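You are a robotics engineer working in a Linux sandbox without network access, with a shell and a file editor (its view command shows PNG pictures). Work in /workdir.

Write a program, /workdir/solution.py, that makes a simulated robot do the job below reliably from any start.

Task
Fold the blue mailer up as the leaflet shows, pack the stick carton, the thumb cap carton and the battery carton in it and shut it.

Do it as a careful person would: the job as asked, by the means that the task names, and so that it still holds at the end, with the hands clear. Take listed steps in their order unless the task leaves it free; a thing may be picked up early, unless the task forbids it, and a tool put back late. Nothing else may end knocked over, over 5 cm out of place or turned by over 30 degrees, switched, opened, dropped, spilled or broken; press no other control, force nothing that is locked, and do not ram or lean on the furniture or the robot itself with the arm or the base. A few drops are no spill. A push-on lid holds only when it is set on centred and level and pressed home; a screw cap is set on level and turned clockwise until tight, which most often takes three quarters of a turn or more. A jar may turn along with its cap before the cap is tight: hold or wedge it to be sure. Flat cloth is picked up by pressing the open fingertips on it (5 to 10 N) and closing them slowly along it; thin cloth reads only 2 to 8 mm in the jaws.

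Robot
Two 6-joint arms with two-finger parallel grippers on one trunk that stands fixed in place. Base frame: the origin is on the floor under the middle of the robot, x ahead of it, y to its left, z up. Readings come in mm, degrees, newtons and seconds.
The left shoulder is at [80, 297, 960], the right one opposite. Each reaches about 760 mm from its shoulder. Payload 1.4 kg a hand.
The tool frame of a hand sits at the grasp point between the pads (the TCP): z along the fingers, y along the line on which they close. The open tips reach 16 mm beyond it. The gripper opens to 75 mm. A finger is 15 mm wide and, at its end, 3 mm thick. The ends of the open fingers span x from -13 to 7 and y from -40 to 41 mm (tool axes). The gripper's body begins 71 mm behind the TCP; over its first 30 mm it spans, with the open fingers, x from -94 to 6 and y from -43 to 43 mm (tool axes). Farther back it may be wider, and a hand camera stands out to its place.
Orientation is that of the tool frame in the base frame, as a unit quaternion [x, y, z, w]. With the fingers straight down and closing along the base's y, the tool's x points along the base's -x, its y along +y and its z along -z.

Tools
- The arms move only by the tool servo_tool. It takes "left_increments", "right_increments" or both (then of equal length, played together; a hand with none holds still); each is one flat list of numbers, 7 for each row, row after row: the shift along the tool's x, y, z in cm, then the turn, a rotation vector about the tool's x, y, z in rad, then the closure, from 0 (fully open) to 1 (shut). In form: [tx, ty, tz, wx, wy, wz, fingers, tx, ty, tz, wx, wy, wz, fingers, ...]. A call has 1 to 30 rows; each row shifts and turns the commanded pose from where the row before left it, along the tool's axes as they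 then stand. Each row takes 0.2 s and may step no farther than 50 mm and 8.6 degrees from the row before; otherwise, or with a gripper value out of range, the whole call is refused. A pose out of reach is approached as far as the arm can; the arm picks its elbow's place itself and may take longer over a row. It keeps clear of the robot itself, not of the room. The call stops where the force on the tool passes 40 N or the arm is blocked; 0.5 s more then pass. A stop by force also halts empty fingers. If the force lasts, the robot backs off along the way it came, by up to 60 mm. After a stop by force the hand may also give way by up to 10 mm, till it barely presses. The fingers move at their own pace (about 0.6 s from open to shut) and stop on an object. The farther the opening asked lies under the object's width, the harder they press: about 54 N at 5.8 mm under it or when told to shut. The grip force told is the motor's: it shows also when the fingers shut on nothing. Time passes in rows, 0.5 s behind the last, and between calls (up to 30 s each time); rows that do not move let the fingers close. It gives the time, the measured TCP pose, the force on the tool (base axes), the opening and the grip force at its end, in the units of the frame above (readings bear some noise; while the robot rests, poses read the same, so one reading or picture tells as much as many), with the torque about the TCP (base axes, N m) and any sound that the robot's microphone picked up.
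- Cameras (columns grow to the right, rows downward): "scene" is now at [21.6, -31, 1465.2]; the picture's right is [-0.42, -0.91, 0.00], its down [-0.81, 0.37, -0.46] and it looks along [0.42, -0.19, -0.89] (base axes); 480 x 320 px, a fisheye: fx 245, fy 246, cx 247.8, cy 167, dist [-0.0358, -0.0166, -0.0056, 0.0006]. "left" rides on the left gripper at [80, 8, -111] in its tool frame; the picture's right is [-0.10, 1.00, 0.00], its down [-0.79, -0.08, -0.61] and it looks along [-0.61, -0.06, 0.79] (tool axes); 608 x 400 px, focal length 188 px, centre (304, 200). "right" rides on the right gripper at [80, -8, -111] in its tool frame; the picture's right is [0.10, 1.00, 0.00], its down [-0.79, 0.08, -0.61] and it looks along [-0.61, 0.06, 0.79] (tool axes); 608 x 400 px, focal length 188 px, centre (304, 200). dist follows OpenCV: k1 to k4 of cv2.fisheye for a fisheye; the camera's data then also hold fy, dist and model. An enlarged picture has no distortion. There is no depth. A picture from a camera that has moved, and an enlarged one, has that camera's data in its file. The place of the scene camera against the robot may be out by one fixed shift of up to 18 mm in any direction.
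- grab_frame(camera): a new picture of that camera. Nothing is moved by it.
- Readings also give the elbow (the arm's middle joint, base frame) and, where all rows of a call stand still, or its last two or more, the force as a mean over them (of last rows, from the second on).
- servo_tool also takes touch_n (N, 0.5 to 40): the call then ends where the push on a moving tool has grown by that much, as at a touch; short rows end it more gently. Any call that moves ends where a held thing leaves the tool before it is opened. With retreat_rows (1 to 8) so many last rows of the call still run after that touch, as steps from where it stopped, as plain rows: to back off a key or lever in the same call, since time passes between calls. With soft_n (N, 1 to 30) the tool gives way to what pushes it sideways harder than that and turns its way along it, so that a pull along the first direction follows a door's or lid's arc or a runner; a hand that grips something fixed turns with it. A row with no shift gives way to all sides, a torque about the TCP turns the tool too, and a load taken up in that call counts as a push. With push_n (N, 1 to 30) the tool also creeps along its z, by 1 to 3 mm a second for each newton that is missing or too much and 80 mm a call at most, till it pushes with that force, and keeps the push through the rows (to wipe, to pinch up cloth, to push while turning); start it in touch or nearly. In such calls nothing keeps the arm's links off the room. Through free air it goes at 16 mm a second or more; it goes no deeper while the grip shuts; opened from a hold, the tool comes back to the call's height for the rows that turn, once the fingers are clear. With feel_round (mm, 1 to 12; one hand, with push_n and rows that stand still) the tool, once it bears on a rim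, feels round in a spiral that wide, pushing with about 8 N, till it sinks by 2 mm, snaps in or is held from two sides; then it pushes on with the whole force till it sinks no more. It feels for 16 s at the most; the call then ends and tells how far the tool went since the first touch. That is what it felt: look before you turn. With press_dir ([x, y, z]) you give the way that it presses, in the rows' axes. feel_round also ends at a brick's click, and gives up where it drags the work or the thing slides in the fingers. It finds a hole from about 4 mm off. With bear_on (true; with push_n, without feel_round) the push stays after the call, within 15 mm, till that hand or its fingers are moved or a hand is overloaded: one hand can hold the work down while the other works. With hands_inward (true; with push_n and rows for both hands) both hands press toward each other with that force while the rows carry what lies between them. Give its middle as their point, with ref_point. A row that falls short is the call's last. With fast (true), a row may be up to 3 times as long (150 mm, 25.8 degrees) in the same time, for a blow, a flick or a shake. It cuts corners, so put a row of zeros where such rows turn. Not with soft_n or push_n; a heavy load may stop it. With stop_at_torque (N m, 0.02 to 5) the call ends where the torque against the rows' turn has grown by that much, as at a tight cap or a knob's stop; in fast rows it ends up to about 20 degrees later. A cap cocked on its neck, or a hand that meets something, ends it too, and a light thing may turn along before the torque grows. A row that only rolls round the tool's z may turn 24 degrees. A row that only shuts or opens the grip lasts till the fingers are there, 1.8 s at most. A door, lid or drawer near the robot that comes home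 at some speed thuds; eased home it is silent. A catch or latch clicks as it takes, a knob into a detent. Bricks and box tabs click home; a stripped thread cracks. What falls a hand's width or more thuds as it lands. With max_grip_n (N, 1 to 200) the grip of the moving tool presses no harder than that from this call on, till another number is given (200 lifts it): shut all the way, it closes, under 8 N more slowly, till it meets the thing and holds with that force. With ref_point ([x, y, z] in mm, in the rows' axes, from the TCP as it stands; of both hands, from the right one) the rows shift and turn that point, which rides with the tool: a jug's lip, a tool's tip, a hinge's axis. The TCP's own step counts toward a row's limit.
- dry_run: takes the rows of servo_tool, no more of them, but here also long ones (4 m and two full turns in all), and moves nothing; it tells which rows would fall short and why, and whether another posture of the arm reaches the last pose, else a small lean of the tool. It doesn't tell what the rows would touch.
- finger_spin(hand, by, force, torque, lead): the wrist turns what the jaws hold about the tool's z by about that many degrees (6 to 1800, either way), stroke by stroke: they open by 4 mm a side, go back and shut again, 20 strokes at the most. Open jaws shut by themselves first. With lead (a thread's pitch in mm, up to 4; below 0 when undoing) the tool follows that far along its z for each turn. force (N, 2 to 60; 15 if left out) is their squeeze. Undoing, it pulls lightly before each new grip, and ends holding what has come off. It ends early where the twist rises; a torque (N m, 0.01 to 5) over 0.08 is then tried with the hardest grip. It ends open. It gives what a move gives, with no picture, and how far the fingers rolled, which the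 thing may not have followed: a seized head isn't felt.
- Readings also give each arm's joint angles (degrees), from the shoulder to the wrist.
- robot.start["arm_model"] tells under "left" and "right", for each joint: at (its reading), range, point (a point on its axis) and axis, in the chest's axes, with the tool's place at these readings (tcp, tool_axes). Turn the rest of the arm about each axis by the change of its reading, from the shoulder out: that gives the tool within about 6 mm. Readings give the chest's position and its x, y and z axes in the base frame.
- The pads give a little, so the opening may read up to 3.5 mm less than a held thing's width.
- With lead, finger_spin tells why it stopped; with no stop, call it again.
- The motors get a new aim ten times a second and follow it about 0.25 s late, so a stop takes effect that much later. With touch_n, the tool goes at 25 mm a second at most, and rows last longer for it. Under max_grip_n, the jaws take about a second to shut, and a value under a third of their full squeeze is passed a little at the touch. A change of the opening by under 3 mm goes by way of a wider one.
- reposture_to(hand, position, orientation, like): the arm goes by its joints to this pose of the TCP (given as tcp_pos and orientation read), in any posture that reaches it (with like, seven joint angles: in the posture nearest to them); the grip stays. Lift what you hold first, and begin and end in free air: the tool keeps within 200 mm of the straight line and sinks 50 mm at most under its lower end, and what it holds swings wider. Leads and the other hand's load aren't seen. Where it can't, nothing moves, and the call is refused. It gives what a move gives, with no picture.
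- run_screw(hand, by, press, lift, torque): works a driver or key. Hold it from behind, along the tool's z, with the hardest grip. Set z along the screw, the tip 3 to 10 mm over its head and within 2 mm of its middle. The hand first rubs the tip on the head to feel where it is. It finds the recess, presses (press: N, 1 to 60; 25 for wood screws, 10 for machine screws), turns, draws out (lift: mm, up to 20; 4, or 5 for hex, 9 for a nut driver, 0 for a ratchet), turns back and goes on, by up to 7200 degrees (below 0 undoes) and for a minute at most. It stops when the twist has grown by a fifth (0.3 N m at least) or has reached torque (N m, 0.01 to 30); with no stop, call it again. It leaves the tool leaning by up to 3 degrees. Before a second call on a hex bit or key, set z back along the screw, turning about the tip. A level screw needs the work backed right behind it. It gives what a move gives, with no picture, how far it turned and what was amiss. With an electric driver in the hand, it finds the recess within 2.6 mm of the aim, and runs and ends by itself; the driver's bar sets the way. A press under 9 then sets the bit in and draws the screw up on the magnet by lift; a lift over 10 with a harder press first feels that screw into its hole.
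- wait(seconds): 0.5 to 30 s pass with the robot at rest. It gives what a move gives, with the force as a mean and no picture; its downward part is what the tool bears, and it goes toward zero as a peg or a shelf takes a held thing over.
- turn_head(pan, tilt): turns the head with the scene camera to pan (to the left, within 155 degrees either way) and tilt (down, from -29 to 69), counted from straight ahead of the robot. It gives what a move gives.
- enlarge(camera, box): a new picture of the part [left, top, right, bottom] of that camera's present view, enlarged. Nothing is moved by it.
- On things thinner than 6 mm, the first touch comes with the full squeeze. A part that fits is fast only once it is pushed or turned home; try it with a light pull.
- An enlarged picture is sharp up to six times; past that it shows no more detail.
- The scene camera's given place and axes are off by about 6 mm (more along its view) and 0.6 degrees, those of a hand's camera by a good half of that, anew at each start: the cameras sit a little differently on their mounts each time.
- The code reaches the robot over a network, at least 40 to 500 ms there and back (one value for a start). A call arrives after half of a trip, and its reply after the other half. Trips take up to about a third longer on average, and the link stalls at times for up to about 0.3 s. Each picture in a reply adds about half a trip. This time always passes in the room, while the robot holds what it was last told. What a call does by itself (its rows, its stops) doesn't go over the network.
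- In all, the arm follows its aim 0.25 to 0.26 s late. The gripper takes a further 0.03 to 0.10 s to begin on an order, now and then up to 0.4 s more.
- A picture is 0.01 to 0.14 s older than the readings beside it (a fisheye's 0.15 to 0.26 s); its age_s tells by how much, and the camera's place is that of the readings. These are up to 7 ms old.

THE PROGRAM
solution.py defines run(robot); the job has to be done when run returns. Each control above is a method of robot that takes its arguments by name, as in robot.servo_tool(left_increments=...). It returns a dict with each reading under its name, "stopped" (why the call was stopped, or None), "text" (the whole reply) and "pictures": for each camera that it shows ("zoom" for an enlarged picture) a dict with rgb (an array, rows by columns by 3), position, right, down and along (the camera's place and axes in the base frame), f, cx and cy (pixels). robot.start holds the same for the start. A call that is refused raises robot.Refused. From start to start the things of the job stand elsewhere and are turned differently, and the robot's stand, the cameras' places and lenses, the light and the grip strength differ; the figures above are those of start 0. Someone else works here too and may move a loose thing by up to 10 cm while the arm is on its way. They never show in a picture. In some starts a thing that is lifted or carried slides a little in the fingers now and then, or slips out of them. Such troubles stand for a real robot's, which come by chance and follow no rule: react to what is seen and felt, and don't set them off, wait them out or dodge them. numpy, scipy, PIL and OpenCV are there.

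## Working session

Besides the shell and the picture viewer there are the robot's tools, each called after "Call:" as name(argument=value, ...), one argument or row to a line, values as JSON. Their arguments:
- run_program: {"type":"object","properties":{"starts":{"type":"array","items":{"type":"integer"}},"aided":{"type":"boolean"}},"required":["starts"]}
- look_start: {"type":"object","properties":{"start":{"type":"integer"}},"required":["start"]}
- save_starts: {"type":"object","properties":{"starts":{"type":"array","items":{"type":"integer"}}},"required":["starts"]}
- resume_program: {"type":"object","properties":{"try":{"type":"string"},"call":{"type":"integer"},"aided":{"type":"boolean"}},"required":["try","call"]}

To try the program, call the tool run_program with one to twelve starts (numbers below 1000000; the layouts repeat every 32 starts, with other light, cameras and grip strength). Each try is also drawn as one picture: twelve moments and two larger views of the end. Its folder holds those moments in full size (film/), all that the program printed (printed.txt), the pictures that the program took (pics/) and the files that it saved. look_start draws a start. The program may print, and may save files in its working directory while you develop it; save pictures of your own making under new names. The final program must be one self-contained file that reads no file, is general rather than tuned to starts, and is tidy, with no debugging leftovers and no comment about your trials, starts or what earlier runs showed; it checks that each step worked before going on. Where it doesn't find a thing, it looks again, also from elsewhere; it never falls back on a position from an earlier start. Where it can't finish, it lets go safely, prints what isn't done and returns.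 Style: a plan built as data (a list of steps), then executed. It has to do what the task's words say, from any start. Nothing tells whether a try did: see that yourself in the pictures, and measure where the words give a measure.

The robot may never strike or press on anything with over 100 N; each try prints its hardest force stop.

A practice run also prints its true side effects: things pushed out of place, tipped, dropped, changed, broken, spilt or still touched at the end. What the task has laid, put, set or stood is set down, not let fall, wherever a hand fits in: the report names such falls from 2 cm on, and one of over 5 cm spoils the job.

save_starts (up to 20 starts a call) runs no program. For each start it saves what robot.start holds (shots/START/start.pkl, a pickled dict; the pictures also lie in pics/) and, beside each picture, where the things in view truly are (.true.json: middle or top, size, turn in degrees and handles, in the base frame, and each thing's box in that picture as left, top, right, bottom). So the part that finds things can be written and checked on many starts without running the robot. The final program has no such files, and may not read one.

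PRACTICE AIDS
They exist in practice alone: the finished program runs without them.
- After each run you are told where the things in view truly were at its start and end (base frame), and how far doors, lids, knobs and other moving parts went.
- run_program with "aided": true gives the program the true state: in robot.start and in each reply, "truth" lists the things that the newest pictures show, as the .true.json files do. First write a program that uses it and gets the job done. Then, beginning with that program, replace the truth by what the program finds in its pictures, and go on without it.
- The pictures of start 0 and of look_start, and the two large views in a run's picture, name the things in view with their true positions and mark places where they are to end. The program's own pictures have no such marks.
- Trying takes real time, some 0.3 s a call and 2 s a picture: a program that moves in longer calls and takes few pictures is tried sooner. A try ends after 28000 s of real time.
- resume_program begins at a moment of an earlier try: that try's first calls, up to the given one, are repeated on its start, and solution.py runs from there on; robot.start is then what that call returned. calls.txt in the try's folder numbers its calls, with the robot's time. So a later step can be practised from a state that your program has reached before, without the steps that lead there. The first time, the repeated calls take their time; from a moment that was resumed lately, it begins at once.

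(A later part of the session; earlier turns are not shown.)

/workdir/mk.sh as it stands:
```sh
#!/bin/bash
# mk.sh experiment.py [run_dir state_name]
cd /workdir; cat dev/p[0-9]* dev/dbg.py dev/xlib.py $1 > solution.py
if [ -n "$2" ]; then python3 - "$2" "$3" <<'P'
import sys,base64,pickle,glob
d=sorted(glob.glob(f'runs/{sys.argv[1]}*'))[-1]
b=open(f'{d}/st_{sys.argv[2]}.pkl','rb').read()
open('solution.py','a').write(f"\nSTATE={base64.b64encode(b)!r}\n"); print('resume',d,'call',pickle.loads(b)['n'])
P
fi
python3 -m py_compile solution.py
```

```bash
cd /workdir && cat dev/dbg.py dev/xlib.py dev/x16.py
```

```text
import pickle,base64
np.set_printoptions(precision=1,suppress=True,linewidth=170)
def true_blank(truth):
    t=[t for t in truth if t['name']=='blue mailer'][0]
    return level_frame(*t['centre'][:2],740,t['yaw'])
def short(n): return ''.join(w[0] for w in n.split()[2:]).upper()+('id' if n.endswith('lid') else '')
def angles(truth,all=False):
    o=[];m=''
    for t in truth or []:
        if t['name']=='blue mailer': m=f"M({t['centre'][0]:.0f},{t['centre'][1]:.0f},{t['centre'][2]:.0f}) {t['yaw']:.0f} t{t['tilt']:.0f} "
        if 'now' in t and (all or abs(t['now'])>.5): o.append(short(t['name'])+f"={t['now']:.0f}")
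    return m+' '.join(sorted(o))
def pack(o):
    if isinstance(o,dict): return {k:pack(v) for k,v in o.items()}
    if isinstance(o,(list,tuple)): return type(o)(pack(v) for v in o)
    if type(o).__name__ in globals() and hasattr(o,'__dict__'): return {'@':type(o).__name__,**{k:pack(v) for k,v in vars(o).items() if k not in('robot','reply')}}
    return o
def unpack(o):
    if isinstance(o,dict):
        d={k:unpack(v) for k,v in o.items() if k!='@'}
        if '@' in o: x=object.__new__(globals()[o['@']]); x.__dict__.update({'touch':TIP,'step':None} if o['@']=='Aim' else {}); x.__dict__.update(d); return x
        return d
    if isinstance(o,(list,tuple)): return type(o)(unpack(v) for v in o)
    return o
class Spy:
    def __init__(s,r): s.r=r; s.start=r.start; s.truth=r.start.get('truth'); s.n=0
    def __getattr__(s,k):
        def f(**kw):
            s.n+=1; r=getattr(s.r,k)(**kw); [print('   >>',l) for l in r.get('text','').splitlines() if k=='servo_tool' and not l.startswith(('left','right','chest','head','time'))]; s.truth=r.get('truth',s.truth); KNOWN.update({short(t['name']):t['now'] for t in s.truth or [] if 'now' in t}); return r
        return f
STATE=None; KNOWN={}
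def begin(robot,make):
    global SPY
    SPY=Spy(robot)
    if STATE is None: return make(SPY)
    d=pickle.loads(base64.b64decode(STATE)); j=unpack(d['job']); SPY.n=d['n']
    b=getattr(j,'body',j); b.robot=SPY; b.reply=robot.start; j.at_step=d['name']
    return j
def mark(j,name):
    pickle.dump(dict(job=pack(j),n=SPY.n,name=name),open(f'st_{name}.pkl','wb')); print(f'## {name} call {SPY.n}',angles(SPY.truth))
def stat(j,tag,h=None,off=TIP):
    s=''
    if h:
        a=j.body.arms[h]; I=j.box.inverse()
        s=f"tip{I(a.tool(off))} aim{I(a.aim.tool(off))} F{I.R@a.force} w{a.opening:.0f}"
    print(tag,s,angles(SPY.truth))
def shot(j,p=(0,0,40),r=190): j.body.close_up(j.box(p),r)
FAKE=False
def need(n,lo):
    v=[KNOWN.get(n,999)]
    assert FAKE or (v and v[0]>lo),(n,v)
def best(j,hand,make,options,good=18):
    sc=[(min(good,j.body.arms[hand].margin(make(*o[1:])))-o[0],o) for o in options]
    s,o=max(sc,key=lambda t:t[0]); print('   choose',o,round(s+o[0],1))
    if s+o[0]<0: raise Failed('reach')
    return o[1:]
def padR(az,tilt,side,swing):
    z=lean(az,tilt); R=tool_axes(z,turn(Z*(az+90*side))@X); return R@turn(Y*swing)
def TT(j,hinge,az):
    hinge=vec(hinge,1.5); d=lean(az,90)
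    def T(R,a,r,Fr=0,Fz=0,g=75,h=1.5,Ft=0):
        u=-d*cos(a)+Z*sin(a); n=-d*sin(a)-Z*cos(a)
        return j.aim(hinge+r*u+h*n,R,g,-Fr*u-Fz*Z-Ft*n,lower_pad(R,g))
    return T
def hold(j,hand,p,R,F=15):
    p=vec(p,3)
    j.move(**{hand:[j.aim(p+Z*60,R),j.aim(p+Z*12,R),j.aim(p,R,0,(0,0,-2)).slowly(),j.aim(p,R,0,(0,0,-F))]})
def pinch(j,hinge,az,a,r,side,swing=0,g=0,F=(0,0,0),h=0):
    "fingers along the flap (angle a) pointing at its crease; TCP at radius r"
    d=lean(az,90); u=-d*cos(a)+Z*sin(a); n=-d*sin(a)-Z*cos(a)
    R=tool_axes(-u,side*np.cross(Z,d))@turn(Y*swing)
    return j.aim(vec(hinge,1.5)+r*u+h*n,R,g,F,(0,0,0))
def tstat(j,tag,h):
    a=j.body.arms[h]; I=j.box.inverse(); t=I@a.tool; m=I@a.aim.tool
    print(tag,f"tcp{t.p} d{t.p-m.p} rot{turn_of(t.R@m.R.T)} F{I.R@a.force} w{a.opening:.1f}",angles(SPY.truth))
def dry(j,hand,frames):
    c=j.body.arms[hand].command; rows=[]
    for f in frames:
        s=c.inverse()@f; rows+=[*s.p/10,*np.radians(turn_of(s.R)),1]; c=f
    return j.body.robot.dry_run(**{hand+'_increments':[float(v) for v in rows]})
def span(j,hand,hinge,az,L,tops,N=15,P=10,gap=4):
    b=j.body; mv=lambda w,**k:j.move(**{hand:w},**k); d=lean(az,90); ax=np.cross(Z,d)
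    def A(a,side,swing,g=75,N=0,dz=0,w=75):
        R=tool_axes(-Z,side*ax)@turn(Y*swing); R=turn(ax*(a-2.3))@R
        inner=vec(0,np.sign(R[:,1]@(turn(ax*a)@d))*w/2,16)
        return j.aim(vec(hinge,3+dz)+d*(w-L-(gap if w==75 else 0)),R,g,(0,0,-N),inner)
    side,swing=best(j,hand,lambda s,w:[A(a,s,w) for a in (0,tops[-1])],[(abs(s)*.5,sd,s) for sd in (1,-1) for s in range(-30,31,10)])
    S=lambda a,*r,**k:A(a,side,swing,*r,**k)
    mv(b.swing(hand,S(0,dz=70))+[S(0,dz=12),S(0,N=2).slowly(),S(-1,N=N),S(-1,N=N)]); tstat(j,'down',hand)
    w=L-1
    mv([S(-1,0,N,w=w)]*6,grip=P); tstat(j,'shut',hand)
    last=0
    for top in tops:
        mv([S(a,0,N,w=w) for a in range(last+5,top+1,5)]); tstat(j,f'to {top}',hand); last=top
    shot(j,vec(hinge,30),110)
    mv([S(top,75,3,w=w),S(top,75,0,w=w),S(top,75,0,w=w),S(top-15,dz=30),S(0,dz=70)],grip=200); shot(j); tstat(j,'away',hand)
def curl(j,hand,hinge,az,L,top,only=0,N=15,P=10,gap=4,stroke=55,swings=range(-40,41,10)):
    b=j.body; mv=lambda w,**k:j.move(**{hand:w},**k); d=lean(az,90); ax=np.cross(Z,d); arm=b.arms[hand]
    def A(a,side,swing,g=75,N=0,dz=0,w=75,off=0,r=0):
        R=turn(ax*a)@tool_axes(-Z,side*ax)@turn(Y*swing)
        inner=vec(0,np.sign(R[:,1]@(turn(ax*a)@d))*w/2,16)
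        return j.aim(vec(hinge,3+dz)+d*off+turn(ax*a)@Z*r,R,g,(0,0,-N),inner)
    side,swing=best(j,hand,lambda s,w:[A(a,s,w) for a in (0,stroke)]+[A(top-90,s,w,w=3,r=L-30)]*(not only),[(abs(s)*.3,sd,s) for sd in (1,-1) for s in swings],10)
    S=lambda a,*r,**k:A(a,side,swing,*r,**k)
    o=75-L-gap
    mv(b.swing(hand,S(0,dz=70,off=o))+[S(0,dz=12,off=o),S(-2.3,N=2,off=o).slowly(),S(-3,N=N,off=o),S(-3,N=N,off=o)]+[S(-3,0,N,w=L-1)]*6+[S(a,0,N,w=L-1) for a in range(0,stroke+1,5)],grip=P); tstat(j,'span',hand)
    mv([S(stroke,75,8)]*2+[S(a,75,8) for a in range(stroke,-1,-5)]+[S(0,75,8)]); tstat(j,'back',hand)
    w=L*cos(25)
    mv([S(0,0,N,w=w)]*6); tstat(j,'hook',hand); w=arm.opening
    mv([S(a,0,N,w=w) for a in range(0,stroke+1,5)]); tstat(j,'stroke',hand)
    mv([S(stroke,75,8)]*2+[S(a,75,8) for a in range(stroke,-1,-5)]+[S(0,75,8)]); tstat(j,'back',hand)
    if only: mv([S(0,75,0),S(0,75,0,dz=70)],grip=200); return
    mv([S(0,g,8,w=g).slowly(3) for g in (60,50,40,30,20,10)]+[S(0,0,8,w=3)]*3,grip=200); tstat(j,'pinch',hand)
    mv([S(a,0,8,w=3) for a in range(0,top-89,5)]); tstat(j,'top',hand); shot(j,vec(hinge,30),130)
    mv([S(a,0,3,w=3) for a in range(top-90,-6,-5)]+[S(-10,40,0,w=20,dz=5)]*3+[S(-10,40,0,w=20,dz=90)]); shot(j); tstat(j,'free',hand)
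def lift(j,hand,hinge,az,L,strokes=(55,),N=13,P=6,gap=4,swings=range(-30,31,10),sides=(1,-1),skew=0):
    b=j.body; mv=lambda w,**k:j.move(**{hand:w},**k); d=lean(az,90); ax=np.cross(Z,d); arm=b.arms[hand]; G=min(75,L+gap+2)
    def A(a,side,swing,g=G,N=0,dz=0,w=G,off=0,T=0):
        R=turn(ax*a)@turn(Z*skew)@tool_axes(-Z,side*ax)@turn(Y*swing)
        inner=vec(-7*np.sign(swing)*min(1,abs(swing)/10),np.sign(R[:,1]@(turn(ax*a)@d))*w/2,16)
        return j.aim(vec(hinge,3+dz)+d*off,R,g,T*d-N*Z,inner)
    side,swing=best(j,hand,lambda s,w:[A(a,s,w) for a in (0,max(strokes))],[(abs(s)*.3,sd,s) for sd in sides for s in swings],10)
    S=lambda a,*r,**k:A(a,side,swing,*r,**k)
    o=G-L-gap; a0=-np.degrees(3/G)-1.6
    mv(b.swing(hand,S(0,dz=70,off=o))+[S(0,dz=12,off=o),S(a0,N=2,off=o).slowly(),S(a0,N=N,off=o)]); tstat(j,'down',hand)
    for i,stroke in enumerate(strokes):
        w=L-1 if i==0 else L*cos(25); a0=a0*(i==0)
        mv([S(a0,(G+w-3)/2,N-3,w=w,T=2)]*2+[S(a0,w-3,N-3,w=w-3,T=2)]*3,grip=16); tstat(j,'near',hand)
        low=w-7
        mv([S(a0,low,N,w=w-2,T=1)]*2,grip=P); b.picture(hand); tstat(j,'shut',hand); w=max(arm.opening,w-8)
        mv([S(a,low,N,w=w) for a in (-3,-1.5,0,1.5,3,5,8,12)]); shot(j); tstat(j,'12',hand)
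        if arm.opening<low+1 and 'BW' not in angles(SPY.truth): mv([S(0,G,0,dz=50)],grip=200); return False
        mv([S(a,0,N,w=w) for a in range(15,stroke+1,5)],grip=8); shot(j); tstat(j,'stroke',hand)
        if len(strokes)==1:
            mv([S(stroke,75,6)]*3+[S(stroke,75,0),S(stroke-10,75,0,dz=40),S(10,75,0,dz=110)],grip=200); return True
        mv([S(stroke,G,6)]*2+[S(a,G,6) for a in range(stroke,-1,-5)]+[S(0,G,6)])
    mv([S(0,G,0),S(0,G,0,dz=70)],grip=200); return True
def park(j,hand): j.move(**{hand:j.body.swing(hand,park_aim(hand))},step=45)
def elastic(a): return np.radians(min(a,0.44*a+5.5))
def press(j,hand,H,F=22):
    "H(F,dz) -> aim"
    j.move(**{hand:j.body.swing(hand,H(dz=90))+[H(dz=12),H((0,0,-2)).slowly(),H((0,0,-F))]})
def hand_of(s): return 'right' if s>0 else 'left'
def HS(j,s): return lambda F=(0,0,0),dz=0: j.aim((150,-8,3+dz),turn(Y*36)@tool_axes(-Z,X),62,F,(6,0,15),s)
def unpress(j,hand,H): j.move(**{hand:[H(),H(),H(dz=10),H(dz=130)]})
def trim(j,hand,A,way,tries=3,most=6):
    arm=j.body.arms[hand]; add=0
    for i in range(tries):
        miss=(A.tool(A.touch)-arm.tool(A.touch))@(j.box.R@way)
        print(f'   miss {miss:.1f}')
        if miss<2: break
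        add=min(most,add+0.15*miss); j.move(**{hand:[A.shifted(0,A.force+j.box.R@way*add)]})
def carry(j,a,b_,w=36,hand='right'):
    def C(c,g,dz=0,F=0):
        d=turn(Z*c[2])@X; out=vec(c[:2],0)-shoulder(hand)*(1,1,0)
        return Aim(Frame(vec(c[:2],740+20+dz),tool_axes(-Z,-d*np.sign(d@out))),g,(0,0,-F))
    mv=lambda w,**k:j.move(**{hand:w},**k)
    mv(j.body.swing(hand,C(a,65,90))+[C(a,65,25),C(a,65).slowly(8)]); mv([C(a,0)]*5,grip=15); print('grip',j.body.arms[hand].opening)
    mv([C(a,0,70),C(b_,0,70),C(b_,0,10),C(b_,0,0,2).slowly()]+[C(b_,55)]*3+[C(b_,55,90)],grip=200)
def HB(j): return lambda F=(0,0,0),dz=0: j.aim((62,200,3+dz),turn(Z*-15)@turn(Y*38)@tool_axes(-Z,X),12,F,(6,0,15))
def PF(j):
    R0=turn(Y*-28)@tool_axes(-Z,-X); sg=np.sign(R0[1,1])
    def P(a,g=56,phi=0,F=(0,0,0),h=0):
        t=np.interp(phi,(80,150),(0,TILT))
        top=vec(-40,51.5-103*cos(phi)-70*cos(a-t)-1.5-h,1.5+103*sin(phi)+70*sin(a-t))
        return j.aim(top,turn(X*t)@R0,g,F,(0,-sg*max(g,3)/2,-6))
    return P
TILT=8
def close_in(j,aims,mask=(1,1,0),tries=4,tol=3):
    off={h:np.zeros(3) for h in aims}
    for _ in range(tries):
        miss={h:(a.tool(a.touch)-j.body.arms[h].tool(a.touch))*mask for h,a in aims.items()}; print('   miss',*miss.values())
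        if max(map(np.linalg.norm,miss.values()))<tol: break
        for h in aims: off[h]=off[h]+0.9*miss[h]
        j.move(step=10,**{h:[a.shifted(off[h],a.force)] for h,a in aims.items()})
def drag(j,goal,N=7):
    b=j.body; start=j.box
    def D(s,share,N=N,dz=0,k=0):
        p=vec(110*s,0,3); way=goal(p)-start(p)
        j.box=start.toward(goal,share); a=j.aim((110,0,3+dz),turn(Y*25)@tool_axes(-Z,X),30,(0,0,-N),(5,0,15),s)
        a.force=a.force+k*0.45*N*way/max(10,np.linalg.norm(way)); return a
    both=lambda f,**k:j.move(**{hand_of(s):f(s) for s in(1,-1)},**k)
    both(lambda s:b.swing(hand_of(s),D(s,0,0,80))+[D(s,0,0,80)]); both(lambda s:[D(s,0,0,12),D(s,0,1).slowly(),D(s,0),D(s,0)])
    both(lambda s:[D(s,0,k=1)]+[D(s,t,k=1) for t in np.linspace(0,1,6)]+[D(s,1,k=1)],step=12); close_in(j,{hand_of(s):D(s,1,k=1) for s in(1,-1)}); stat(j,'drag','left'); stat(j,'drag','right')
    both(lambda s:[D(s,1),D(s,1,0),D(s,1,0,10),D(s,1,0,80)]); j.box=true_blank(SPY.truth); stat(j,'dragged')
def catch(j):
    b=j.body; P=PF(j)
    press(j,'right',HB(j),13); print('lead',b.arms['right'].command.p-b.arms['right'].reading.p); stat(j,'hold','right')
    j.move(left=b.swing('left',P(24,h=10).shifted(Z*60))+[P(24,h=10),P(24).slowly()]+[P(25,F=(0,2,0)),P(28,F=(0,4,0))]+[P(a,F=(0,4,0)) for a in range(30,91,4)]); stat(j,'up','left')
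    j.move(left=[P(90,g,F=(0,3,0)) for g in (40,30,20,10,0,0,0)]); tstat(j,'pinch','left'); assert b.arms['left'].opening>1 or FAKE
def tilt_base(j):
    b=j.body; P=PF(j); H=HB(j)
    def force(phi,k=1):
        Fn=(0.28*(elastic(phi)+np.radians(np.interp(phi,(0,50,90,150),(-42,8,25,45))))+np.interp(phi,(130,155),(0,.4)))/0.103
        return vec(0,sin(phi),cos(phi))*Fn*k+vec(0,cos(phi),-sin(phi))*np.interp(phi,(0,20,60,110,150),(0,5,8,8,4))
    for lo,hi in((5,60),(65,110),(115,155)):
        j.move(left=[P(90,0,p,force(p)) for p in range(lo,hi+1,5)]); shot(j,(0,70,60),190); tstat(j,f'phi {hi}','left')
    j.move(left=[P(90,0,p,force(p,(p-90)/70)*np.interp(p,(95,120),(0.2,1))) for p in range(150,94,-5)]); tstat(j,'relaxed','left')
    j.move(right=[H(),H(),H(dz=8),H(dz=50),H(dz=150).shifted(j.box.R@vec(80,-60,0))]); tstat(j,'free','left'); park(j,'right')
    j.box=level_frame(385,57,740,-93)
    j.move(left=[P(90,0,p,(0,0,-2)) for p in range(90,-1,-5)]+[P(90,0,0,(0,0,-3))]); shot(j); tstat(j,'down','left')
    j.move(left=[P(90,50)]*2+[P(a) for a in (80,70,60,50,40,30)]+[P(30,h=8),P(30,h=8).shifted(Z*100)]); shot(j)
def back_wall(j,s):
    b=j.body; hand=hand_of(s); mv=lambda w:j.move(**{hand:w})
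    def Q(a,F=0,x=45,h=0):
        u=vec(0,cos(a),sin(a)); n=vec(0,sin(a),-cos(a))
        p=vec(x,51.5,1.5)+56*u+(np.interp(a,(15,60,90,150),(5,7,8.5,5))+h)*n
        R=turn(Y*np.interp(a,(30,90,135),(68,62,30)))@tool_axes(-Z,-Y)
        return j.aim(p,R,0,-F*n-u*min(0.6*F,2.5),TIP,s)
    mv(b.swing(hand,Q(24,x=165).shifted(j.box.R@vec(20*s,-30,70)))+[Q(24,x=165),Q(24,x=110),Q(45,x=45).slowly(10)]); shot(j,(70*s,70,20),120); stat(j,'under',hand)
    last=45
    for top in (70,110,155):
        A=list(range(last,top+1,5)); last=top
        F=[(0.3*min(elastic(a),np.radians(max(0,a-38))))/.056+np.interp(a,(110,155),(0,3)) for a in A]
        mv([Q(a,f) for a,f in zip(A,F)]); shot(j,(20*s,30,50),160); stat(j,f'to {top}',hand)
    trim(j,hand,Q(155,F[-1]),vec(0,-0.42,-0.9)); stat(j,'trim',hand)
    mv([Q(a,(a-90)/10) for a in range(150,89,-10)]+[Q(85,h=15),Q(85,h=15,x=165),Q(85,h=15,x=175).shifted(j.box.R@vec(20*s,-100,40))]); shot(j); stat(j,'free',hand)
def front_wall(j,s):
    b=j.body; hand=hand_of(s); mv=lambda w:j.move(**{hand:w})
    def Q(a,F=0,h=0):
        u=vec(0,-cos(a),sin(a)); n=vec(0,-sin(a),-cos(a)); o=vec(20,-51.5,1.5)
        p=o+55*u+(4.5+h)*n if a>=85 else o+70*u+vec(0,-7-h,-16)
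        R=turn(X*np.interp(a,(40,80,130),(8,18,8)))@turn(Y*28)@tool_axes(-Z,X)
        return j.aim(p,R,0,-F*n-u*np.interp(a,(80,90,110,130),(0,1,1,-0.5)) if a>60 else Y*F,TIP,s)
    mv(b.swing(hand,Q(35,h=8).shifted(Z*90))+[Q(35,h=8),Q(35)]); stat(j,'at',hand)
    last=40
    for top in (90,155):
        A=list(range(last,top+1,5)); last=top
        F=[max(2.5,0.27*min(elastic(a),np.radians(max(0,a-35)))/.055)+np.interp(a,(130,155),(0,8)) for a in A]
        mv([Q(a,f) for a,f in zip(A,F)]); shot(j,(0,-30,30),130); stat(j,f'to {top}',hand)
    trim(j,hand,Q(155,F[-1]),vec(0,0.42,-0.9)); stat(j,'trim',hand)
    mv([Q(a,(a-90)/10) for a in range(150,89,-10)]+[Q(85,h=15),Q(85,h=15).shifted(Z*80)]); shot(j); stat(j,'free',hand)
def ear(j,s,e,top=155):
    "e=-1 front, +1 back"
    b=j.body; h=hand_of(s)
    def Q(a,F=0,gap=0):
        u=vec(cos(a),-e*sin(a),0); n=vec(sin(a),e*cos(a),0)
        az=np.interp(a,(-30,60,150),(-5,-10,-35) if e>0 else (-35,-25,0))
        R=turn(Z*az)@turn(Y*50)@tool_axes(-Z,-Y)
        return j.aim(vec(85,51.5*e,18)+34*u+(np.interp(a,(0,90,150),(8,3,7))+gap)*n,R,0,-F*n,TIP,s)
    g=10 if e>0 else 22
    out=j.box.R@vec(50*s,-5,35)
    j.move(**{h:b.swing(h,Q(-30,gap=g).shifted(out+j.box.R@vec(20*s,-20,25)))+[Q(-30,gap=g).shifted(out),Q(-30,gap=g),Q(-30)]}); stat(j,'at',h)
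    last=-20
    for t in (80,top):
        A=list(range(last,t+1,5)); last=t
        F=[0.1*elastic(a+25)/.034 for a in A]
        j.move(**{h:[Q(a,f) for a,f in zip(A,F)]}); shot(j,(70*s,0,40),120); stat(j,f'to {t}',h)
    j.move(**{h:[Q(a,(a-90)/20) for a in range(top-5,89,-10)]+[Q(85,gap=15),Q(85,gap=15).shifted(out*1.5)]}); shot(j); stat(j,'free',h)
def front_ear(j,s,top=155,a0=28):
    b=j.body; h=hand_of(s)
    def P(a,g=0,dz=0):
        R=turn(Z*a)@turn(Y*-np.interp(a,(30,90,150),(0,14,5)))@tool_axes(-Z,-X)
        return j.aim(vec(85,-51.5,48+dz)+turn(Z*a)@X*26,R,g,(0,0,0),TIP,s)
    j.move(**{h:b.swing(h,P(a0,70,70))+[P(a0,70,25),P(a0,70).slowly(8)]+[P(a0,g) for g in(50,30,15,0,0,0)]}); tstat(j,'pinch',h)
    j.move(**{h:[P(a) for a in range(a0+2,top+1,5)]}); shot(j,(70*s,0,40),120); tstat(j,'top',h)
    j.move(**{h:[P(a) for a in range(top,89,-5)]+[P(90,20)]*2+[P(90,20,60)]}); shot(j); tstat(j,'free',h)
def G(j,s,g=0,F=0,dz=0,roll=0): return j.aim((-68,-51.5,46+dz),turn(Y*(-40-roll))@tool_axes(-Z,-X),g,(0,0,-F),TIP,s)
def grasp(j,s,F=12):
    h=hand_of(-s); j.move(**{h:j.body.swing(h,G(j,s,50,dz=70))+[G(j,s,50,dz=35),G(j,s,50).slowly(10)]+[G(j,s,g) for g in(35,20,10,0,0,0)]+[G(j,s,0,F)]},grip=200); tstat(j,'grasp',h)
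def ungrasp(j,s):
    h=hand_of(-s); j.move(**{h:[G(j,s),G(j,s)]+[G(j,s,30)]*3+[G(j,s,30,dz=80)]}); park(j,h)
def roll(j,s):
    b=j.body; h=hand_of(s); mv=lambda w,**k:j.move(**{h:w},**k)
    u=lambda a:vec(cos(a),0,sin(a))
    RR=lambda t:turn(Y*t)@turn(X*22)@tool_axes(-Z,-Y)
    def U(p,t,g=0,F=(0,0,0)): return j.aim(p,RR(t),g,F,(0,g/2,16),s)
    def K(al,rho,r,t,g=0,F=1.5):
        be=al+rho; p=vec(88.2,0,1.5)+71.1*u(al)+6.8*u(al+rho/2)+r*u(be)+5*u(be-90)
        return U(p,t,g,F*u(be+90))
    def V(t,g,z,F=(-3,0,-2),close=None): return j.aim((89.7,0,z),RR(t),g if close is None else close,F,(0,-g/2,16),s)
    o=hand_of(-s); j.move(**{o:[G(j,s),G(j,s,dz=35,roll=3).slowly(8)],h:b.swing(h,U((275,-10,70),55))}); shot(j,(100*s,0,30),170); tstat(j,'lifted',o)
    mv([U((265,-10,16),55),U((260,-10,10),55).slowly(),U((205,-5,12),55).slowly(8)]); shot(j,(170*s,0,30),120); stat(j,'under',h)
    j.move(**{o:[G(j,s,dz=5).slowly(8),G(j,s).slowly(),G(j,s,0,12)]}); shot(j,(170*s,0,30),120); tstat(j,'lowered',o); j.box=true_blank(SPY.truth); mark(j,'under')
    mv([K(8,35,45,55),K(20,42,45,55),K(38,50,42,52),K(55,55,40,50)],step=12); shot(j,(100*s,0,50),120); stat(j,'55',h)
    mv([K(60,56,40,50,30),K(65,58,40,50,60),K(78,60,38,50,60),V(50,60,52)],step=12); shot(j,(70*s,0,50),120); tstat(j,'90',h)
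    mv([V(40,58,42),V(25,49,38)],step=12); shot(j,(70*s,0,50),120); tstat(j,'120',h)
    mv([V(10,38,28),V(3,34,24)],step=12); shot(j,(70*s,0,50),120); tstat(j,'150',h); mark(j,'prelock')
    mv([V(0,g,24,(-1,0,0)) for g in (26,18,10)]+[V(0,10,24,(0,0,0),0)]*4,grip=30); shot(j,(70*s,0,50),120); tstat(j,'lock',h); print(b.reply['text'])
    mv([V(0,10,24,(0,0,0),30)]*3,grip=200); tstat(j,'open',h)
    mv([V(0,10,130,(0,0,0),30)]); park(j,h); shot(j,(70*s,0,50),120); tstat(j,'away',h)
def HB(j): return lambda F=(0,0,0),dz=0: j.aim((58,106,3+dz),turn(Y*33)@tool_axes(-Z,X),14,F,(7,0,16))
TILT=-4
def catch(j):
    b=j.body; P=PF(j)
    press(j,'right',HB(j),20); stat(j,'hold','right')
    j.move(left=b.swing('left',P(24,h=10).shifted(Z*60))+[P(24,h=10),P(24).slowly()]+[P(25,F=(0,2,0)),P(28,F=(0,4,0))]+[P(a,F=(0,4,0)) for a in range(30,91,4)]); stat(j,'up','left')
    j.move(left=[P(90,g,F=(0,3,0)) for g in (40,30,20,10,0,0,0)]); tstat(j,'pinch','left'); assert b.arms['left'].opening>1 or FAKE
def bforce(phi,k=1,N=0):
    n=vec(0,sin(phi),cos(phi)); u=vec(0,-cos(phi),sin(phi))
    Fn=0.5+0.28*(elastic(phi)+np.radians(np.interp(phi,(0,50,90,150),(-42,8,25,45))))/0.103+np.interp(phi,(130,155),(0,4))
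    return n*Fn*k-u*N
def HW(j): return lambda F=(0,0,0),dz=0: j.aim((58,116,3+dz),turn(X*1.5)@turn(Y*30)@tool_axes(-Z,X),75,F,(7,37.5,16))
def tilt1(j):
    b=j.body; P=PF(j); H=HW(j)
    j.move(left=[P(90,0,p,bforce(p)) for p in range(5,101,5)]); tstat(j,'100','left')
    j.move(left=[P(90,0,p,bforce(p)) for p in range(105,121,5)]); shot(j,(0,60,60),190); tstat(j,'120','left')
    j.move(left=[P(90,0,120,bforce(120,1,8))]*2); tstat(j,'N','left')
    j.move(right=[H(),H(),H(dz=8),H(dz=8).shifted(j.box.R@vec(50,45,20)),H(dz=8).shifted(j.box.R@vec(180,55,120))]); tstat(j,'free','left')
    j.move(right=[H(dz=8).shifted(j.box.R@vec(290,-60,170))]); shot(j,(0,30,60),190)
def PT(j,phi,t,F=(0,0,0),g=0):
    R0=turn(Y*-28)@tool_axes(-Z,-X); sg=np.sign(R0[1,1])
    top=vec(-40,51.5-103*cos(phi),1.5+103*sin(phi))+turn(X*t)@vec(0,-1.5,70)
    return j.aim(top,turn(X*t)@R0,g,F,(0,-sg*1.5,-6))
def tilt2(j):
    b=j.body
    j.move(left=[PT(j,p,-3,bforce(p,1,7)) for p in range(125,146,5)]); shot(j,(0,70,60),190); tstat(j,'phi 145','left')
    b.robot.wait(seconds=30); tstat(j,'waited','left')
    T=lambda p:np.interp(p,(0,20,60,100,140),(10,28,42,40,0))
    for lo,hi in((140,100),(95,70),(65,40)):
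        j.move(left=[PT(j,p,T(p),(0,0,-np.interp(p,(40,70,100,140),(4,3,2,6)))) for p in range(lo,hi-1,-5)]); shot(j,(0,70,60),190); tstat(j,f'back {hi}','left')
    j.move(left=[PT(j,p,T(p),(0,0,-4)) for p in range(35,-1,-5)]+[PT(j,0,0,(0,0,-6))]); shot(j); tstat(j,'down','left')
    j.box=true_blank(SPY.truth); place(j,level_frame(392,65,740,-92)); j.move(left=[PT(j,0,0,(0,0,-12))])
def place(j,goal):
    P=PF(j); start=j.box; w=[P(90,0).shifted(Z*8)]
    j.box=goal; w+=[P(90,0).shifted(Z*8).slowly(12),P(90,0,0,(0,0,-3)).slowly()]
    j.move(left=w); stat(j,'placed','left')
    if not FAKE: j.box=true_blank(SPY.truth)
def G(j,s,g=0,F=0,dz=0,roll=0,Fy=0): return j.aim((-30,-51.5,52+dz),turn(Y*(-28-roll))@tool_axes(-Z,-X),g,(0,Fy,-F),TIP,s)
def back_push(j,s,top,a0=65,wait=8):
    b=j.body; h=hand_of(s); o=hand_of(-s)
    def Q(a,F=0,gap=0,x=60):
        u=vec(0,cos(a),sin(a)); n=vec(0,sin(a),-cos(a))
        R=turn(Z*np.interp(a,(60,100,150),(18,8,0)))@turn(Y*np.interp(a,(90,150),(62,52)))@tool_axes(-Z,-Y)
        return j.aim(vec(x,51.5,1.5)+54*u+(np.interp(a,(90,150),(8.5,6))+gap)*n,R,0,-F*n,TIP,s)
    j.move(**{h:b.swing(h,Q(a0,gap=25,x=175).shifted(Z*40))+[Q(a0,gap=25,x=165),Q(a0,gap=25),Q(a0)]}); shot(j,(60*s,60,60),140); stat(j,'behind',h)
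    A=list(range(a0+5,top+1,5)); F=[0.8+0.28*np.radians(max(0,a-a0))/.054+np.interp(a,(130,155),(0,8)) for a in A]
    j.move(**{h:[Q(a,f) for a,f in zip(A,F)],o:[G(j,s,0,16,Fy=.5*f*sin(a)) for a,f in zip(A,F)]}); b.robot.wait(seconds=wait); shot(j,(20*s,20,60),160); stat(j,f'to {top}',h)
    A=list(range(top-5,79,-10))
    j.move(**{h:[Q(a,max(0,(a-85)/12)) for a in A]+[Q(80,gap=20),Q(80,gap=20,x=165)],o:[G(j,s,0,14)]}); shot(j); stat(j,'free',h)
def ear(j,s,e,top=155):
    b=j.body; h=hand_of(s)
    def Q(a,F=0,gap=0):
        u=vec(cos(a),-e*sin(a),0); n=vec(sin(a),e*cos(a),0)
        if e>0: R=turn(Z*np.interp(a,(-30,60,150),(8,-5,-35)))@turn(Y*52)@tool_axes(-Z,-Y); d=np.interp(a,(0,90,150),(8,3,7))
        else: R=turn(Z*np.interp(a,(0,90,150),(-32,-15,8)))@turn(Y*45)@tool_axes(-Z,X); d=np.interp(a,(0,90,150),(6,6,8))
        return j.aim(vec(85,51.5*e,14 if e>0 else 18)+35*u+(d+gap)*n,R,0,-F*n,TIP,s)
    a0=-25 if e>0 else -5
    out=j.box.R@vec(50*s,0,35)
    j.move(**{h:b.swing(h,Q(a0,gap=14).shifted(out))+[Q(a0,gap=14).shifted(out),Q(a0,gap=14),Q(a0)]}); stat(j,'at',h)
    A=list(range(a0+5,top+1,5))
    j.move(**{h:[Q(a,0.5+0.1*elastic(a-a0)/.035) for a in A]}); b.robot.wait(seconds=4); shot(j,(70*s,0,40),120); stat(j,f'to {top}',h)
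    j.move(**{h:[Q(a,(a-90)/20) for a in range(top-5,89,-10)]+[Q(85,gap=15),Q(85,gap=15).shifted(out*(1,1,2))]}); shot(j); stat(j,'free',h)
def roll(j,s):
    b=j.body; h=hand_of(s); o=hand_of(-s); mv=lambda w,**k:j.move(**{h:w},**k)
    u=lambda a:vec(cos(a),0,sin(a))
    RR=lambda t:turn(Y*t)@turn(X*25)@tool_axes(-Z,-Y)
    def U(p,t,g=0,F=(0,0,0)): return j.aim(vec(p)-3*Y,RR(t),g,F,(0,g/2,16),s)
    def K(al,rho,r,t,g=0,F=1.5):
        be=al+rho; p=vec(88.2,0,1.5)+71.1*u(al)+6.8*u(al+rho/2)+r*u(be)+5*u(be-90)
        return U(p,t,g,F*u(be+90))
    def V(t,g,z,F=(-3,0,-2),close=None): return j.aim((89.7,0,z),RR(t),g if close is None else close,F,(0,-g/2,16),s)
    j.move(**{o:[G(j,s),G(j,s,dz=35,roll=3).slowly(8)],h:b.swing(h,U((275,-10,70),55))}); tstat(j,'lifted',o)
    mv([U((265,-10,16),55),U((260,-10,10),55).slowly(),U((205,-5,12),55).slowly(8)])
    j.move(**{o:[G(j,s,dz=5).slowly(8),G(j,s).slowly(),G(j,s,0,12)]}); shot(j,(130*s,0,30),150); tstat(j,'lowered',o); j.box=true_blank(SPY.truth); mark(j,'under')
    mv([K(8,35,45,55),K(20,42,45,55),K(38,50,42,52),K(55,55,40,50)],step=12); shot(j,(100*s,0,50),120); stat(j,'55',h)
    mv([K(60,56,40,50,30),K(65,58,40,50,60),K(78,60,38,50,60),V(50,60,52),V(40,58,42),V(25,49,38)],step=12); shot(j,(70*s,0,50),120); tstat(j,'120',h)
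    mv([V(10,38,28),V(3,34,22),V(0,34,12,(-1,0,-3))],step=12); tstat(j,'150',h); mark(j,'prelock')
    mv([V(0,g,12,(-1,0,0)) for g in (26,18)]+[V(0,12,12,(0,0,0),0)]*5,grip=35); shot(j,(70*s,0,50),120); tstat(j,'lock',h)
    mv([V(0,10,12,(0,0,0),30)]*3+[V(0,10,130,(0,0,0),30)],grip=200); park(j,h); shot(j,(70*s,0,50),120); tstat(j,'away',h)
def run(robot):
    j=begin(robot,Job); b=j.body
    def done(n): j.box=true_blank(SPY.truth); mark(j,n); j.at_step=n
    if j.at_step=='bw':
        back_push(j,1,155); done('bw2'); need('BW',74)
    if j.at_step=='bw2':
        ear(j,1,1); done('be'); need('RBE',68)
    if j.at_step=='be':
        ear(j,1,-1); done('fe'); need('RFE',68)
    if j.at_step=='fe':
        roll(j,1); done('rolled')
```

```bash
cd /workdir && ls *.png start0/pics runs | head -100; cat dev/fake.py; cat zs.sh last.sh; cat dev/p2_vision.py dev/p3_calib.py
```

```text
m.png
rect.png
rect_raw.png

runs:
002_start14
004_start14
005_start28
006_start18
007_start11
008_start11
009_start11
010_start11
011_start11
012_start11
012_start29
013_start11
014_start11
015_start11
016_start11
017_start11
018_start11
019_start11
020_start11
021_start11
022_start11
023_start11
024_start11
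025_start11
026_start11
027_start11
028_start11
029_start11
030_start11
031_start11
032_start11
033_start11
034_start11
035_start11
036_start11
037_start11
038_start11
039_start11
040_start11
041_start11
042_start11
043_start11
044_start11
045_start11
046_start11
047_start11
048_start11
049_start11
050_start11
051_start11
052_start11
053_start11
054_start11
055_start11

start0/pics:
000_left.json
000_left.png
000_right.json
000_right.png
000_scene.json
000_scene.png
"""offline run of solution.py against a kinematic stub: prints out-of-reach rows and row counts"""
import sys,pickle,numpy as np,os
from scipy.spatial.transform import Rotation
src=open('/workdir/solution.py').read(); G={'__name__':'sol'}; exec(src,G)
Frame,turn=G['Frame'],G['turn']
class Fake:
    def __init__(s):
        s.start=pickle.load(open('/workdir/shots/11/start.pkl','rb')); s.n=0; s.job=None; s.w={'left':75,'right':75}
    def reply(s):
        r=dict(s.start); b=s.job.body; r['text']=''; r['stopped']=None
        for h,a in b.arms.items():
            t=G['chain'](h,a.joints)[0]
            r[h+'_tcp_pos']=t.p; r[h+'_orientation']=Rotation.from_matrix(t.R).as_quat(); r[h+'_grip_width']=a.aim.opening; r[h+'_wrist_force']=[0,0,0]
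        B=s.job.box; r['truth']=[dict(name='blue mailer',centre=list(B.p),yaw=G['heading'](B.R[:,0]),tilt=0)]
        r['pictures']=dict(r['pictures'],zoom=r['pictures']['scene'])
        return r
    def servo_tool(s,**k):
        s.n+=1
        if '-v' in sys.argv: print('   [call',s.n,{a:len(v)//7 for a,v in k.items() if 'incr' in a},']')
        return s.reply()
    def __getattr__(s,k): return lambda **kw: s.reply()
F=Fake()
ob=G['begin']
def begin(robot,make):
    j=ob(robot,make); F.job=j
    if 'BOX' in os.environ: x,y,w=eval(os.environ['BOX']); j.box=G['level_frame'](x,y,740,w-90)
    if 'AT' in os.environ: j.at_step=os.environ['AT']
    pass; G['SPY'].truth=F.reply()['truth']; return j
G['begin']=begin
LOW={}
def mark(j,n): print('##',n,{k:round(v) for k,v in LOW.items()}); LOW.clear()
G['mark']=mark
orows=G['Arm'].rows_to; cnt={'left':0,'right':0}
def rows_to(a,aim):
    r=orows(a,aim); m=G['solve_joints'](a.hand,a.command)[1]; c=G['chest_clearance'](a.command); cnt[a.hand]+=len(r)
    for k,v in((a.hand[0]+'m',m),(a.hand[0]+'c',c)): LOW[k]=min(LOW.get(k,99),v)
    if min(m,c)<3: print(f'   !! {a.hand} margin {m:.0f} chest {c:.0f} at',F.job.box.inverse()(aim.tool.p),'q',G['solve_joints'](a.hand,a.command)[0].round())
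    if '-r' in sys.argv: print('      row',cnt[a.hand],a.hand,F.job.box.inverse()(aim.tool(aim.touch)),aim.opening,aim.force)
    return r
G['Arm'].rows_to=rows_to
def balls(a):
    t,P,A=G['chain'](a.hand,a.joints); w=a.aim.opening/2
    L=[((0,s*w,z),r) for s in(1,-1) for z,r in((12,5),(-10,10))]+[((x,s*(w+12),z),r) for s in(1,-1) for x,z,r in((-5,-35,14),(-35,-35,14),(-8,-58,16),(-45,-58,16),(-80,-60,14))]
    L+=[((x,y,-88),20) for x in(-12,-45,-76) for y in(-25,25)]+[((-44,0,z),34) for z in(-120,-150,-180)]+[((88,0,-124),24),((45,0,-135),10)]
    C=[t(p) for p,r in L]+[P[4],P[3],(P[3]+P[4])/2]+[P[2]+(P[3]-P[2])*k for k in(0,.2,.4,.6,.8)]; R=[r for p,r in L]+[45,45,40]+[45]*5
    return np.array(C),np.array(R)
omove=G['Body'].move
def move(b,step=30,grip=None,**ways):
    import copy
    paths={h:b.arms[h].path(w,step) for h,w in ways.items()}; worst=(1e9,)
    for i in range(max(map(len,paths.values()))):
        S=[]
        for h,a in b.arms.items():
            c=copy.copy(a)
            if h in paths: c.aim=paths[h][min(i,len(paths[h])-1)]; c.joints=G['solve_joints'](h,c.aim.tool)[0]
            S.append(balls(c))
        D=np.linalg.norm(S[0][0][:,None]-S[1][0],axis=2)-S[0][1][:,None]-S[1][1]
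        worst=min(worst,(D.min(),i,np.unravel_index(D.argmin(),D.shape)))
    if worst[0]<25: print(f'   !! arms {worst[0]:.0f} mm at row {worst[1]} balls',[int(v) for v in worst[2]])
    return omove(b,step,grip,**ways)
G['Body'].move=move
G['FAKE']=True; os.chdir('/tmp'); G['run'](F)
#!/bin/bash
cd /workdir; python3 mont.py m.png ${1:-4} ${2:-0.9} $(ls $(./last.sh)/pics/*zoom*.png | tail -${3:-12})
#!/bin/bash
ls -d /workdir/runs/* | tail -${1:-1} | head -1
# ------------------------------------------------------------------ vision

class View:
    """A picture with its camera."""

    def __init__(self, data, error):
        self.rgb, self.f = data["rgb"], data["f"]
        self.scale = vec(data["f"], data.get("fy", data["f"]))
        self.centre = vec(data["cx"], data["cy"])
        self.dist = data["dist"] if data.get("model") == "fisheye" else None
        axes = Rotation.from_matrix(np.column_stack([data["right"], data["down"], data["along"]])).as_matrix()
        self.stated = Frame(data["position"], axes)
        self.frame = error @ self.stated
        smooth = cv2.GaussianBlur(self.rgb.astype(np.float32), (0, 0), 0.7)
        self.blue = (smooth[..., 2] - smooth[..., 0]) / (smooth[..., 2] + smooth[..., 0] + 25)

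    def project(self, points):
        c = (np.asarray(points, float) - self.frame.p) @ self.frame.R
        if self.dist is None:
            gain = 1 / np.maximum(c[..., 2:], 1e-3)
        else:
            r = np.linalg.norm(c[..., :2], axis=-1, keepdims=True) + 1e-9
            angle = np.arctan2(r, c[..., 2:])
            gain = angle * np.polyval([*self.dist[::-1], 1], angle ** 2) / r
        return self.centre + self.scale * gain * c[..., :2]

    def sample(self, image, pixels):
        grid = (np.clip(pixels, -1e4, 1e4) - 0.5).astype(np.float32)
        return cv2.remap(image, grid[..., 0], grid[..., 1], cv2.INTER_LINEAR)


def blank_outline():
    """The right half of the flat blank's cut edges, the card on their left."""
    ear = [(128, 54.5), (132, 58), (132, 104), (107, 118.5), (85, 120), (85, 122.3)]
    front = [(0, -111.5), (7.4, -114.6), (10.5, -122.3)] + [(x, -y) for x, y in ear[::-1]]
    side = [(132, -53), (159.5, -53), (159.8, -48.5), (235, -45.5), (235, 45.5), (159.8, 48.5), (159.5, 53), (132, 53)]
    wing = [(76.7, 124.5), (88, 125.5), (100, 130), (112, 137.5), (125, 149.5), (138.5, 166), (138.5, 192.5),
            (76.7, 214), (76.7, 221.5), (72, 221.9)]
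    tuck = [(50 + 22 * cos(a), 263.7 + 22 * sin(a)) for a in np.linspace(0, 90, 5)] + [(0, 285.7)]
    return [front, side, ear, wing + tuck]


def edge_samples(line, spacing=5):
    """Points along a polyline with their outward normals."""
    points, normals = [], []
    for a, b in zip(np.array(line[:-1], float), np.array(line[1:], float)):
        length = np.linalg.norm(b - a)
        count = int(length / spacing) if length > 6 else 0
        for share in (np.arange(count) + 0.5) / max(count, 1):
            points.append([*(a + share * (b - a)), 3])
            normals.append([(b - a)[1] / length, (a - b)[0] / length, 0])
    return np.reshape(points, (-1, 3)), np.reshape(normals, (-1, 3))


def flat_edges():
    points, normals = (np.vstack(part) for part in zip(*map(edge_samples, blank_outline())))
    return np.vstack([points, points * (-1, 1, 1)]), np.vstack([normals, normals * (-1, 1, 1)])


def find_edges(view, points, normals, reach):
    """For each model point: its pixel, the outward direction, how far off blue meets wood, and if it does."""
    pixels = view.project(points)
    along = view.project(points + 0.5 * np.cross(Z, normals)) - pixels
    out = along[:, ::-1] * (1, -1) / (np.linalg.norm(along, axis=1, keepdims=True) + 1e-9)
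    out *= np.sign(((view.project(points + 0.5 * normals) - pixels) * out).sum(1, keepdims=True))
    steps = np.arange(-reach - 3, reach + 3.01, 0.5)
    blue = view.sample(view.blue, pixels[:, None] + out[:, None] * steps[:, None])
    drop = (blue[:, 4:-8] - blue[:, 8:-4]) * (blue[:, :-12] > 0.12) * (blue[:, 12:] < -0.05)
    drop *= 1 - 0.5 * (steps[6:-6] / reach) ** 2
    best = np.clip(drop.argmax(1), 1, drop.shape[1] - 2)
    before, peak, after = (drop[np.arange(len(best)), best + i] for i in (-1, 0, 1))
    fine = 0.25 * (before - after) / np.minimum(before - 2 * peak + after, -1e-3) * (before > 0) * (after > 0)
    ahead = (points - view.frame.p) @ view.frame.R[:, 2] > 20
    return pixels, out, steps[6:-6][best] + np.clip(fine, -0.5, 0.5), (peak > 0.1) & ahead


def fit_flat(view, blank, reaches=(45, 45, 30, 20, 12, 8, 5, 4, 3, 3)):
    """Lay the flat blank's outline on a picture: its frame, the fit's information and the edge points met."""
    points, normals = flat_edges()
    for reach in reaches:
        placed = blank(points)
        pixels, out, miss, found = find_edges(view, placed, normals @ blank.R.T, reach)
        if found.sum() < 20:
            return blank, np.zeros((6, 6)), 0
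        moves = [axis for axis in np.eye(3)] + [np.cross(axis, placed - blank.p) / 100 for axis in np.eye(3)]
        J = np.column_stack([((view.project(placed + 0.1 * m) - pixels) * out).sum(1) * 10 for m in moves])
        change = np.zeros(6)
        for _ in range(6):
            weight = found / (1 + ((miss - J @ change) / max(0.5, reach / 6)) ** 2)
            information = (J.T * weight) @ J
            change = np.linalg.solve(information + np.eye(6) * 0.003 * reach, (J.T * weight) @ miss)
        blank = Frame(blank.p + change[:3], turn(np.degrees(change[3:] / 100)) @ blank.R)
    return blank, information, int((found & (np.abs(miss - J @ change) < 1)).sum())


# ------------------------------------------------------------- calibration

ERROR_SPREAD = np.repeat([15, 1.2, 2.5, 2.5, 3.5, 0.35], 3)


def calibrate(arm, blank, shots):
    """Fit the arm's errors to where its camera saw the blank from several poses."""
    def misses(errors):
        terms = [errors / ERROR_SPREAD]
        for reading, seen, root in shots:
            expected = arm.true_tool(reading, errors) @ arm.mount_error(errors) @ seen
            terms.append(root @ vec(expected.p - blank.p, np.radians(turn_of(expected.R @ blank.R.T)) * 100))
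        return np.concatenate(terms)
    arm.errors = least_squares(misses, arm.errors, x_scale=ERROR_SPREAD, loss="soft_l1", f_scale=2).x
    arm.aim = Aim(arm.true_tool(chain(arm.hand, arm.joints)[0], arm.errors), arm.aim.opening)


def sighting(body, hand, blank):
    """Where the hand's camera sees the blank, in the tool's axes, or None."""
    arm, view = body.arms[hand], body.picture(hand)
    seen, information, count = fit_flat(view, blank)
    if count < 70:
        return None
    lever = np.eye(6)
    lever[:3, 3:] = np.cross(np.eye(3), arm.tool.p - blank.p).T / 100
    spread = np.linalg.inv(information / 2 + 1e-6 * np.eye(6))
    back = np.linalg.inv(lever)
    spread = spread + back @ np.diag([0.5] * 3 + [0.25] * 3) ** 2 @ back.T
    root = np.linalg.cholesky(np.linalg.inv(spread)).T
    return arm.reading, arm.reading.inverse() @ body.camera_error(hand).inverse() @ seen, root


def park_aim(hand, opening=0):
    return Aim(Frame((270, 400 * HANDS[hand], 970), tool_axes(-Z, -X)), opening)


def calibration_aims(arm, blank):
    """Poses over the blank, with many rolls and leans, from which the hand's camera sees it."""
    s = HANDS[arm.hand]
    for roll, azimuth, tilt in ((0, 0, 10), (-80, 90, 35), (-80, -90, 20), (0, 180, 15), (0, 0, 45),
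                                (80, 90, 20), (80, -90, 35)):
        for back in np.arange(0, 1, 0.1):
            place = blank((0, 20, 90))
            place[:2] += back * (shoulder(arm.hand) - place)[:2] * 0.6
            out = heading(place - shoulder(arm.hand))
            R = tool_axes(lean(out + s * azimuth, tilt), turn(Z * (out + s * roll)) @ -X)
            aim = Aim(Frame(place, R))
            if arm.margin([aim]) > 6:
                yield aim
                break


def calibrate_arm(body, hand, blank):
    arm, shots = body.arms[hand], []
    for aim in calibration_aims(arm, blank):
        body.move(**{hand: body.swing(hand, aim) + [aim]}, step=45)
        shot = sighting(body, hand, blank)
        if shot:
            shots.append(shot)
            calibrate(arm, blank, shots)
    body.move(**{hand: body.swing(hand, park_aim(hand))}, step=45)
    return shots
```

View /workdir/start0/pics/000_scene.png

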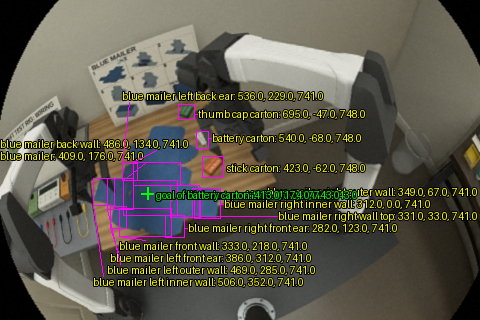

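```bash
cd /workdir && sed -i 's/np.interp(a,(60,100,150),(18,8,0))/np.interp(a,(60,100,150),(8,4,0))/' dev/x16.py && ./mk.sh dev/x16.py 055 bw && python3 dev/fake.py 2>&1 | grep -E '!!|##|Error|Trace' | head -40
```

```text
resume runs/055_start11 call 90
## bw2 {'rm': 17, 'rc': 76, 'lm': 51, 'lc': 99}
## be {'rm': 27, 'rc': 99}
## fe {'rm': 18, 'rc': 34}
## under {'lm': 52, 'lc': 99, 'rm': 28, 'rc': 40}
   !! arms 18 mm at row 6 balls [8, 25]
## prelock {'rm': 28, 'rc': 51}
   !! arms 21 mm at row 0 balls [8, 25]
   !! arms 20 mm at row 3 balls [8, 15]
## rolled {'rm': 15, 'rc': 68}
```

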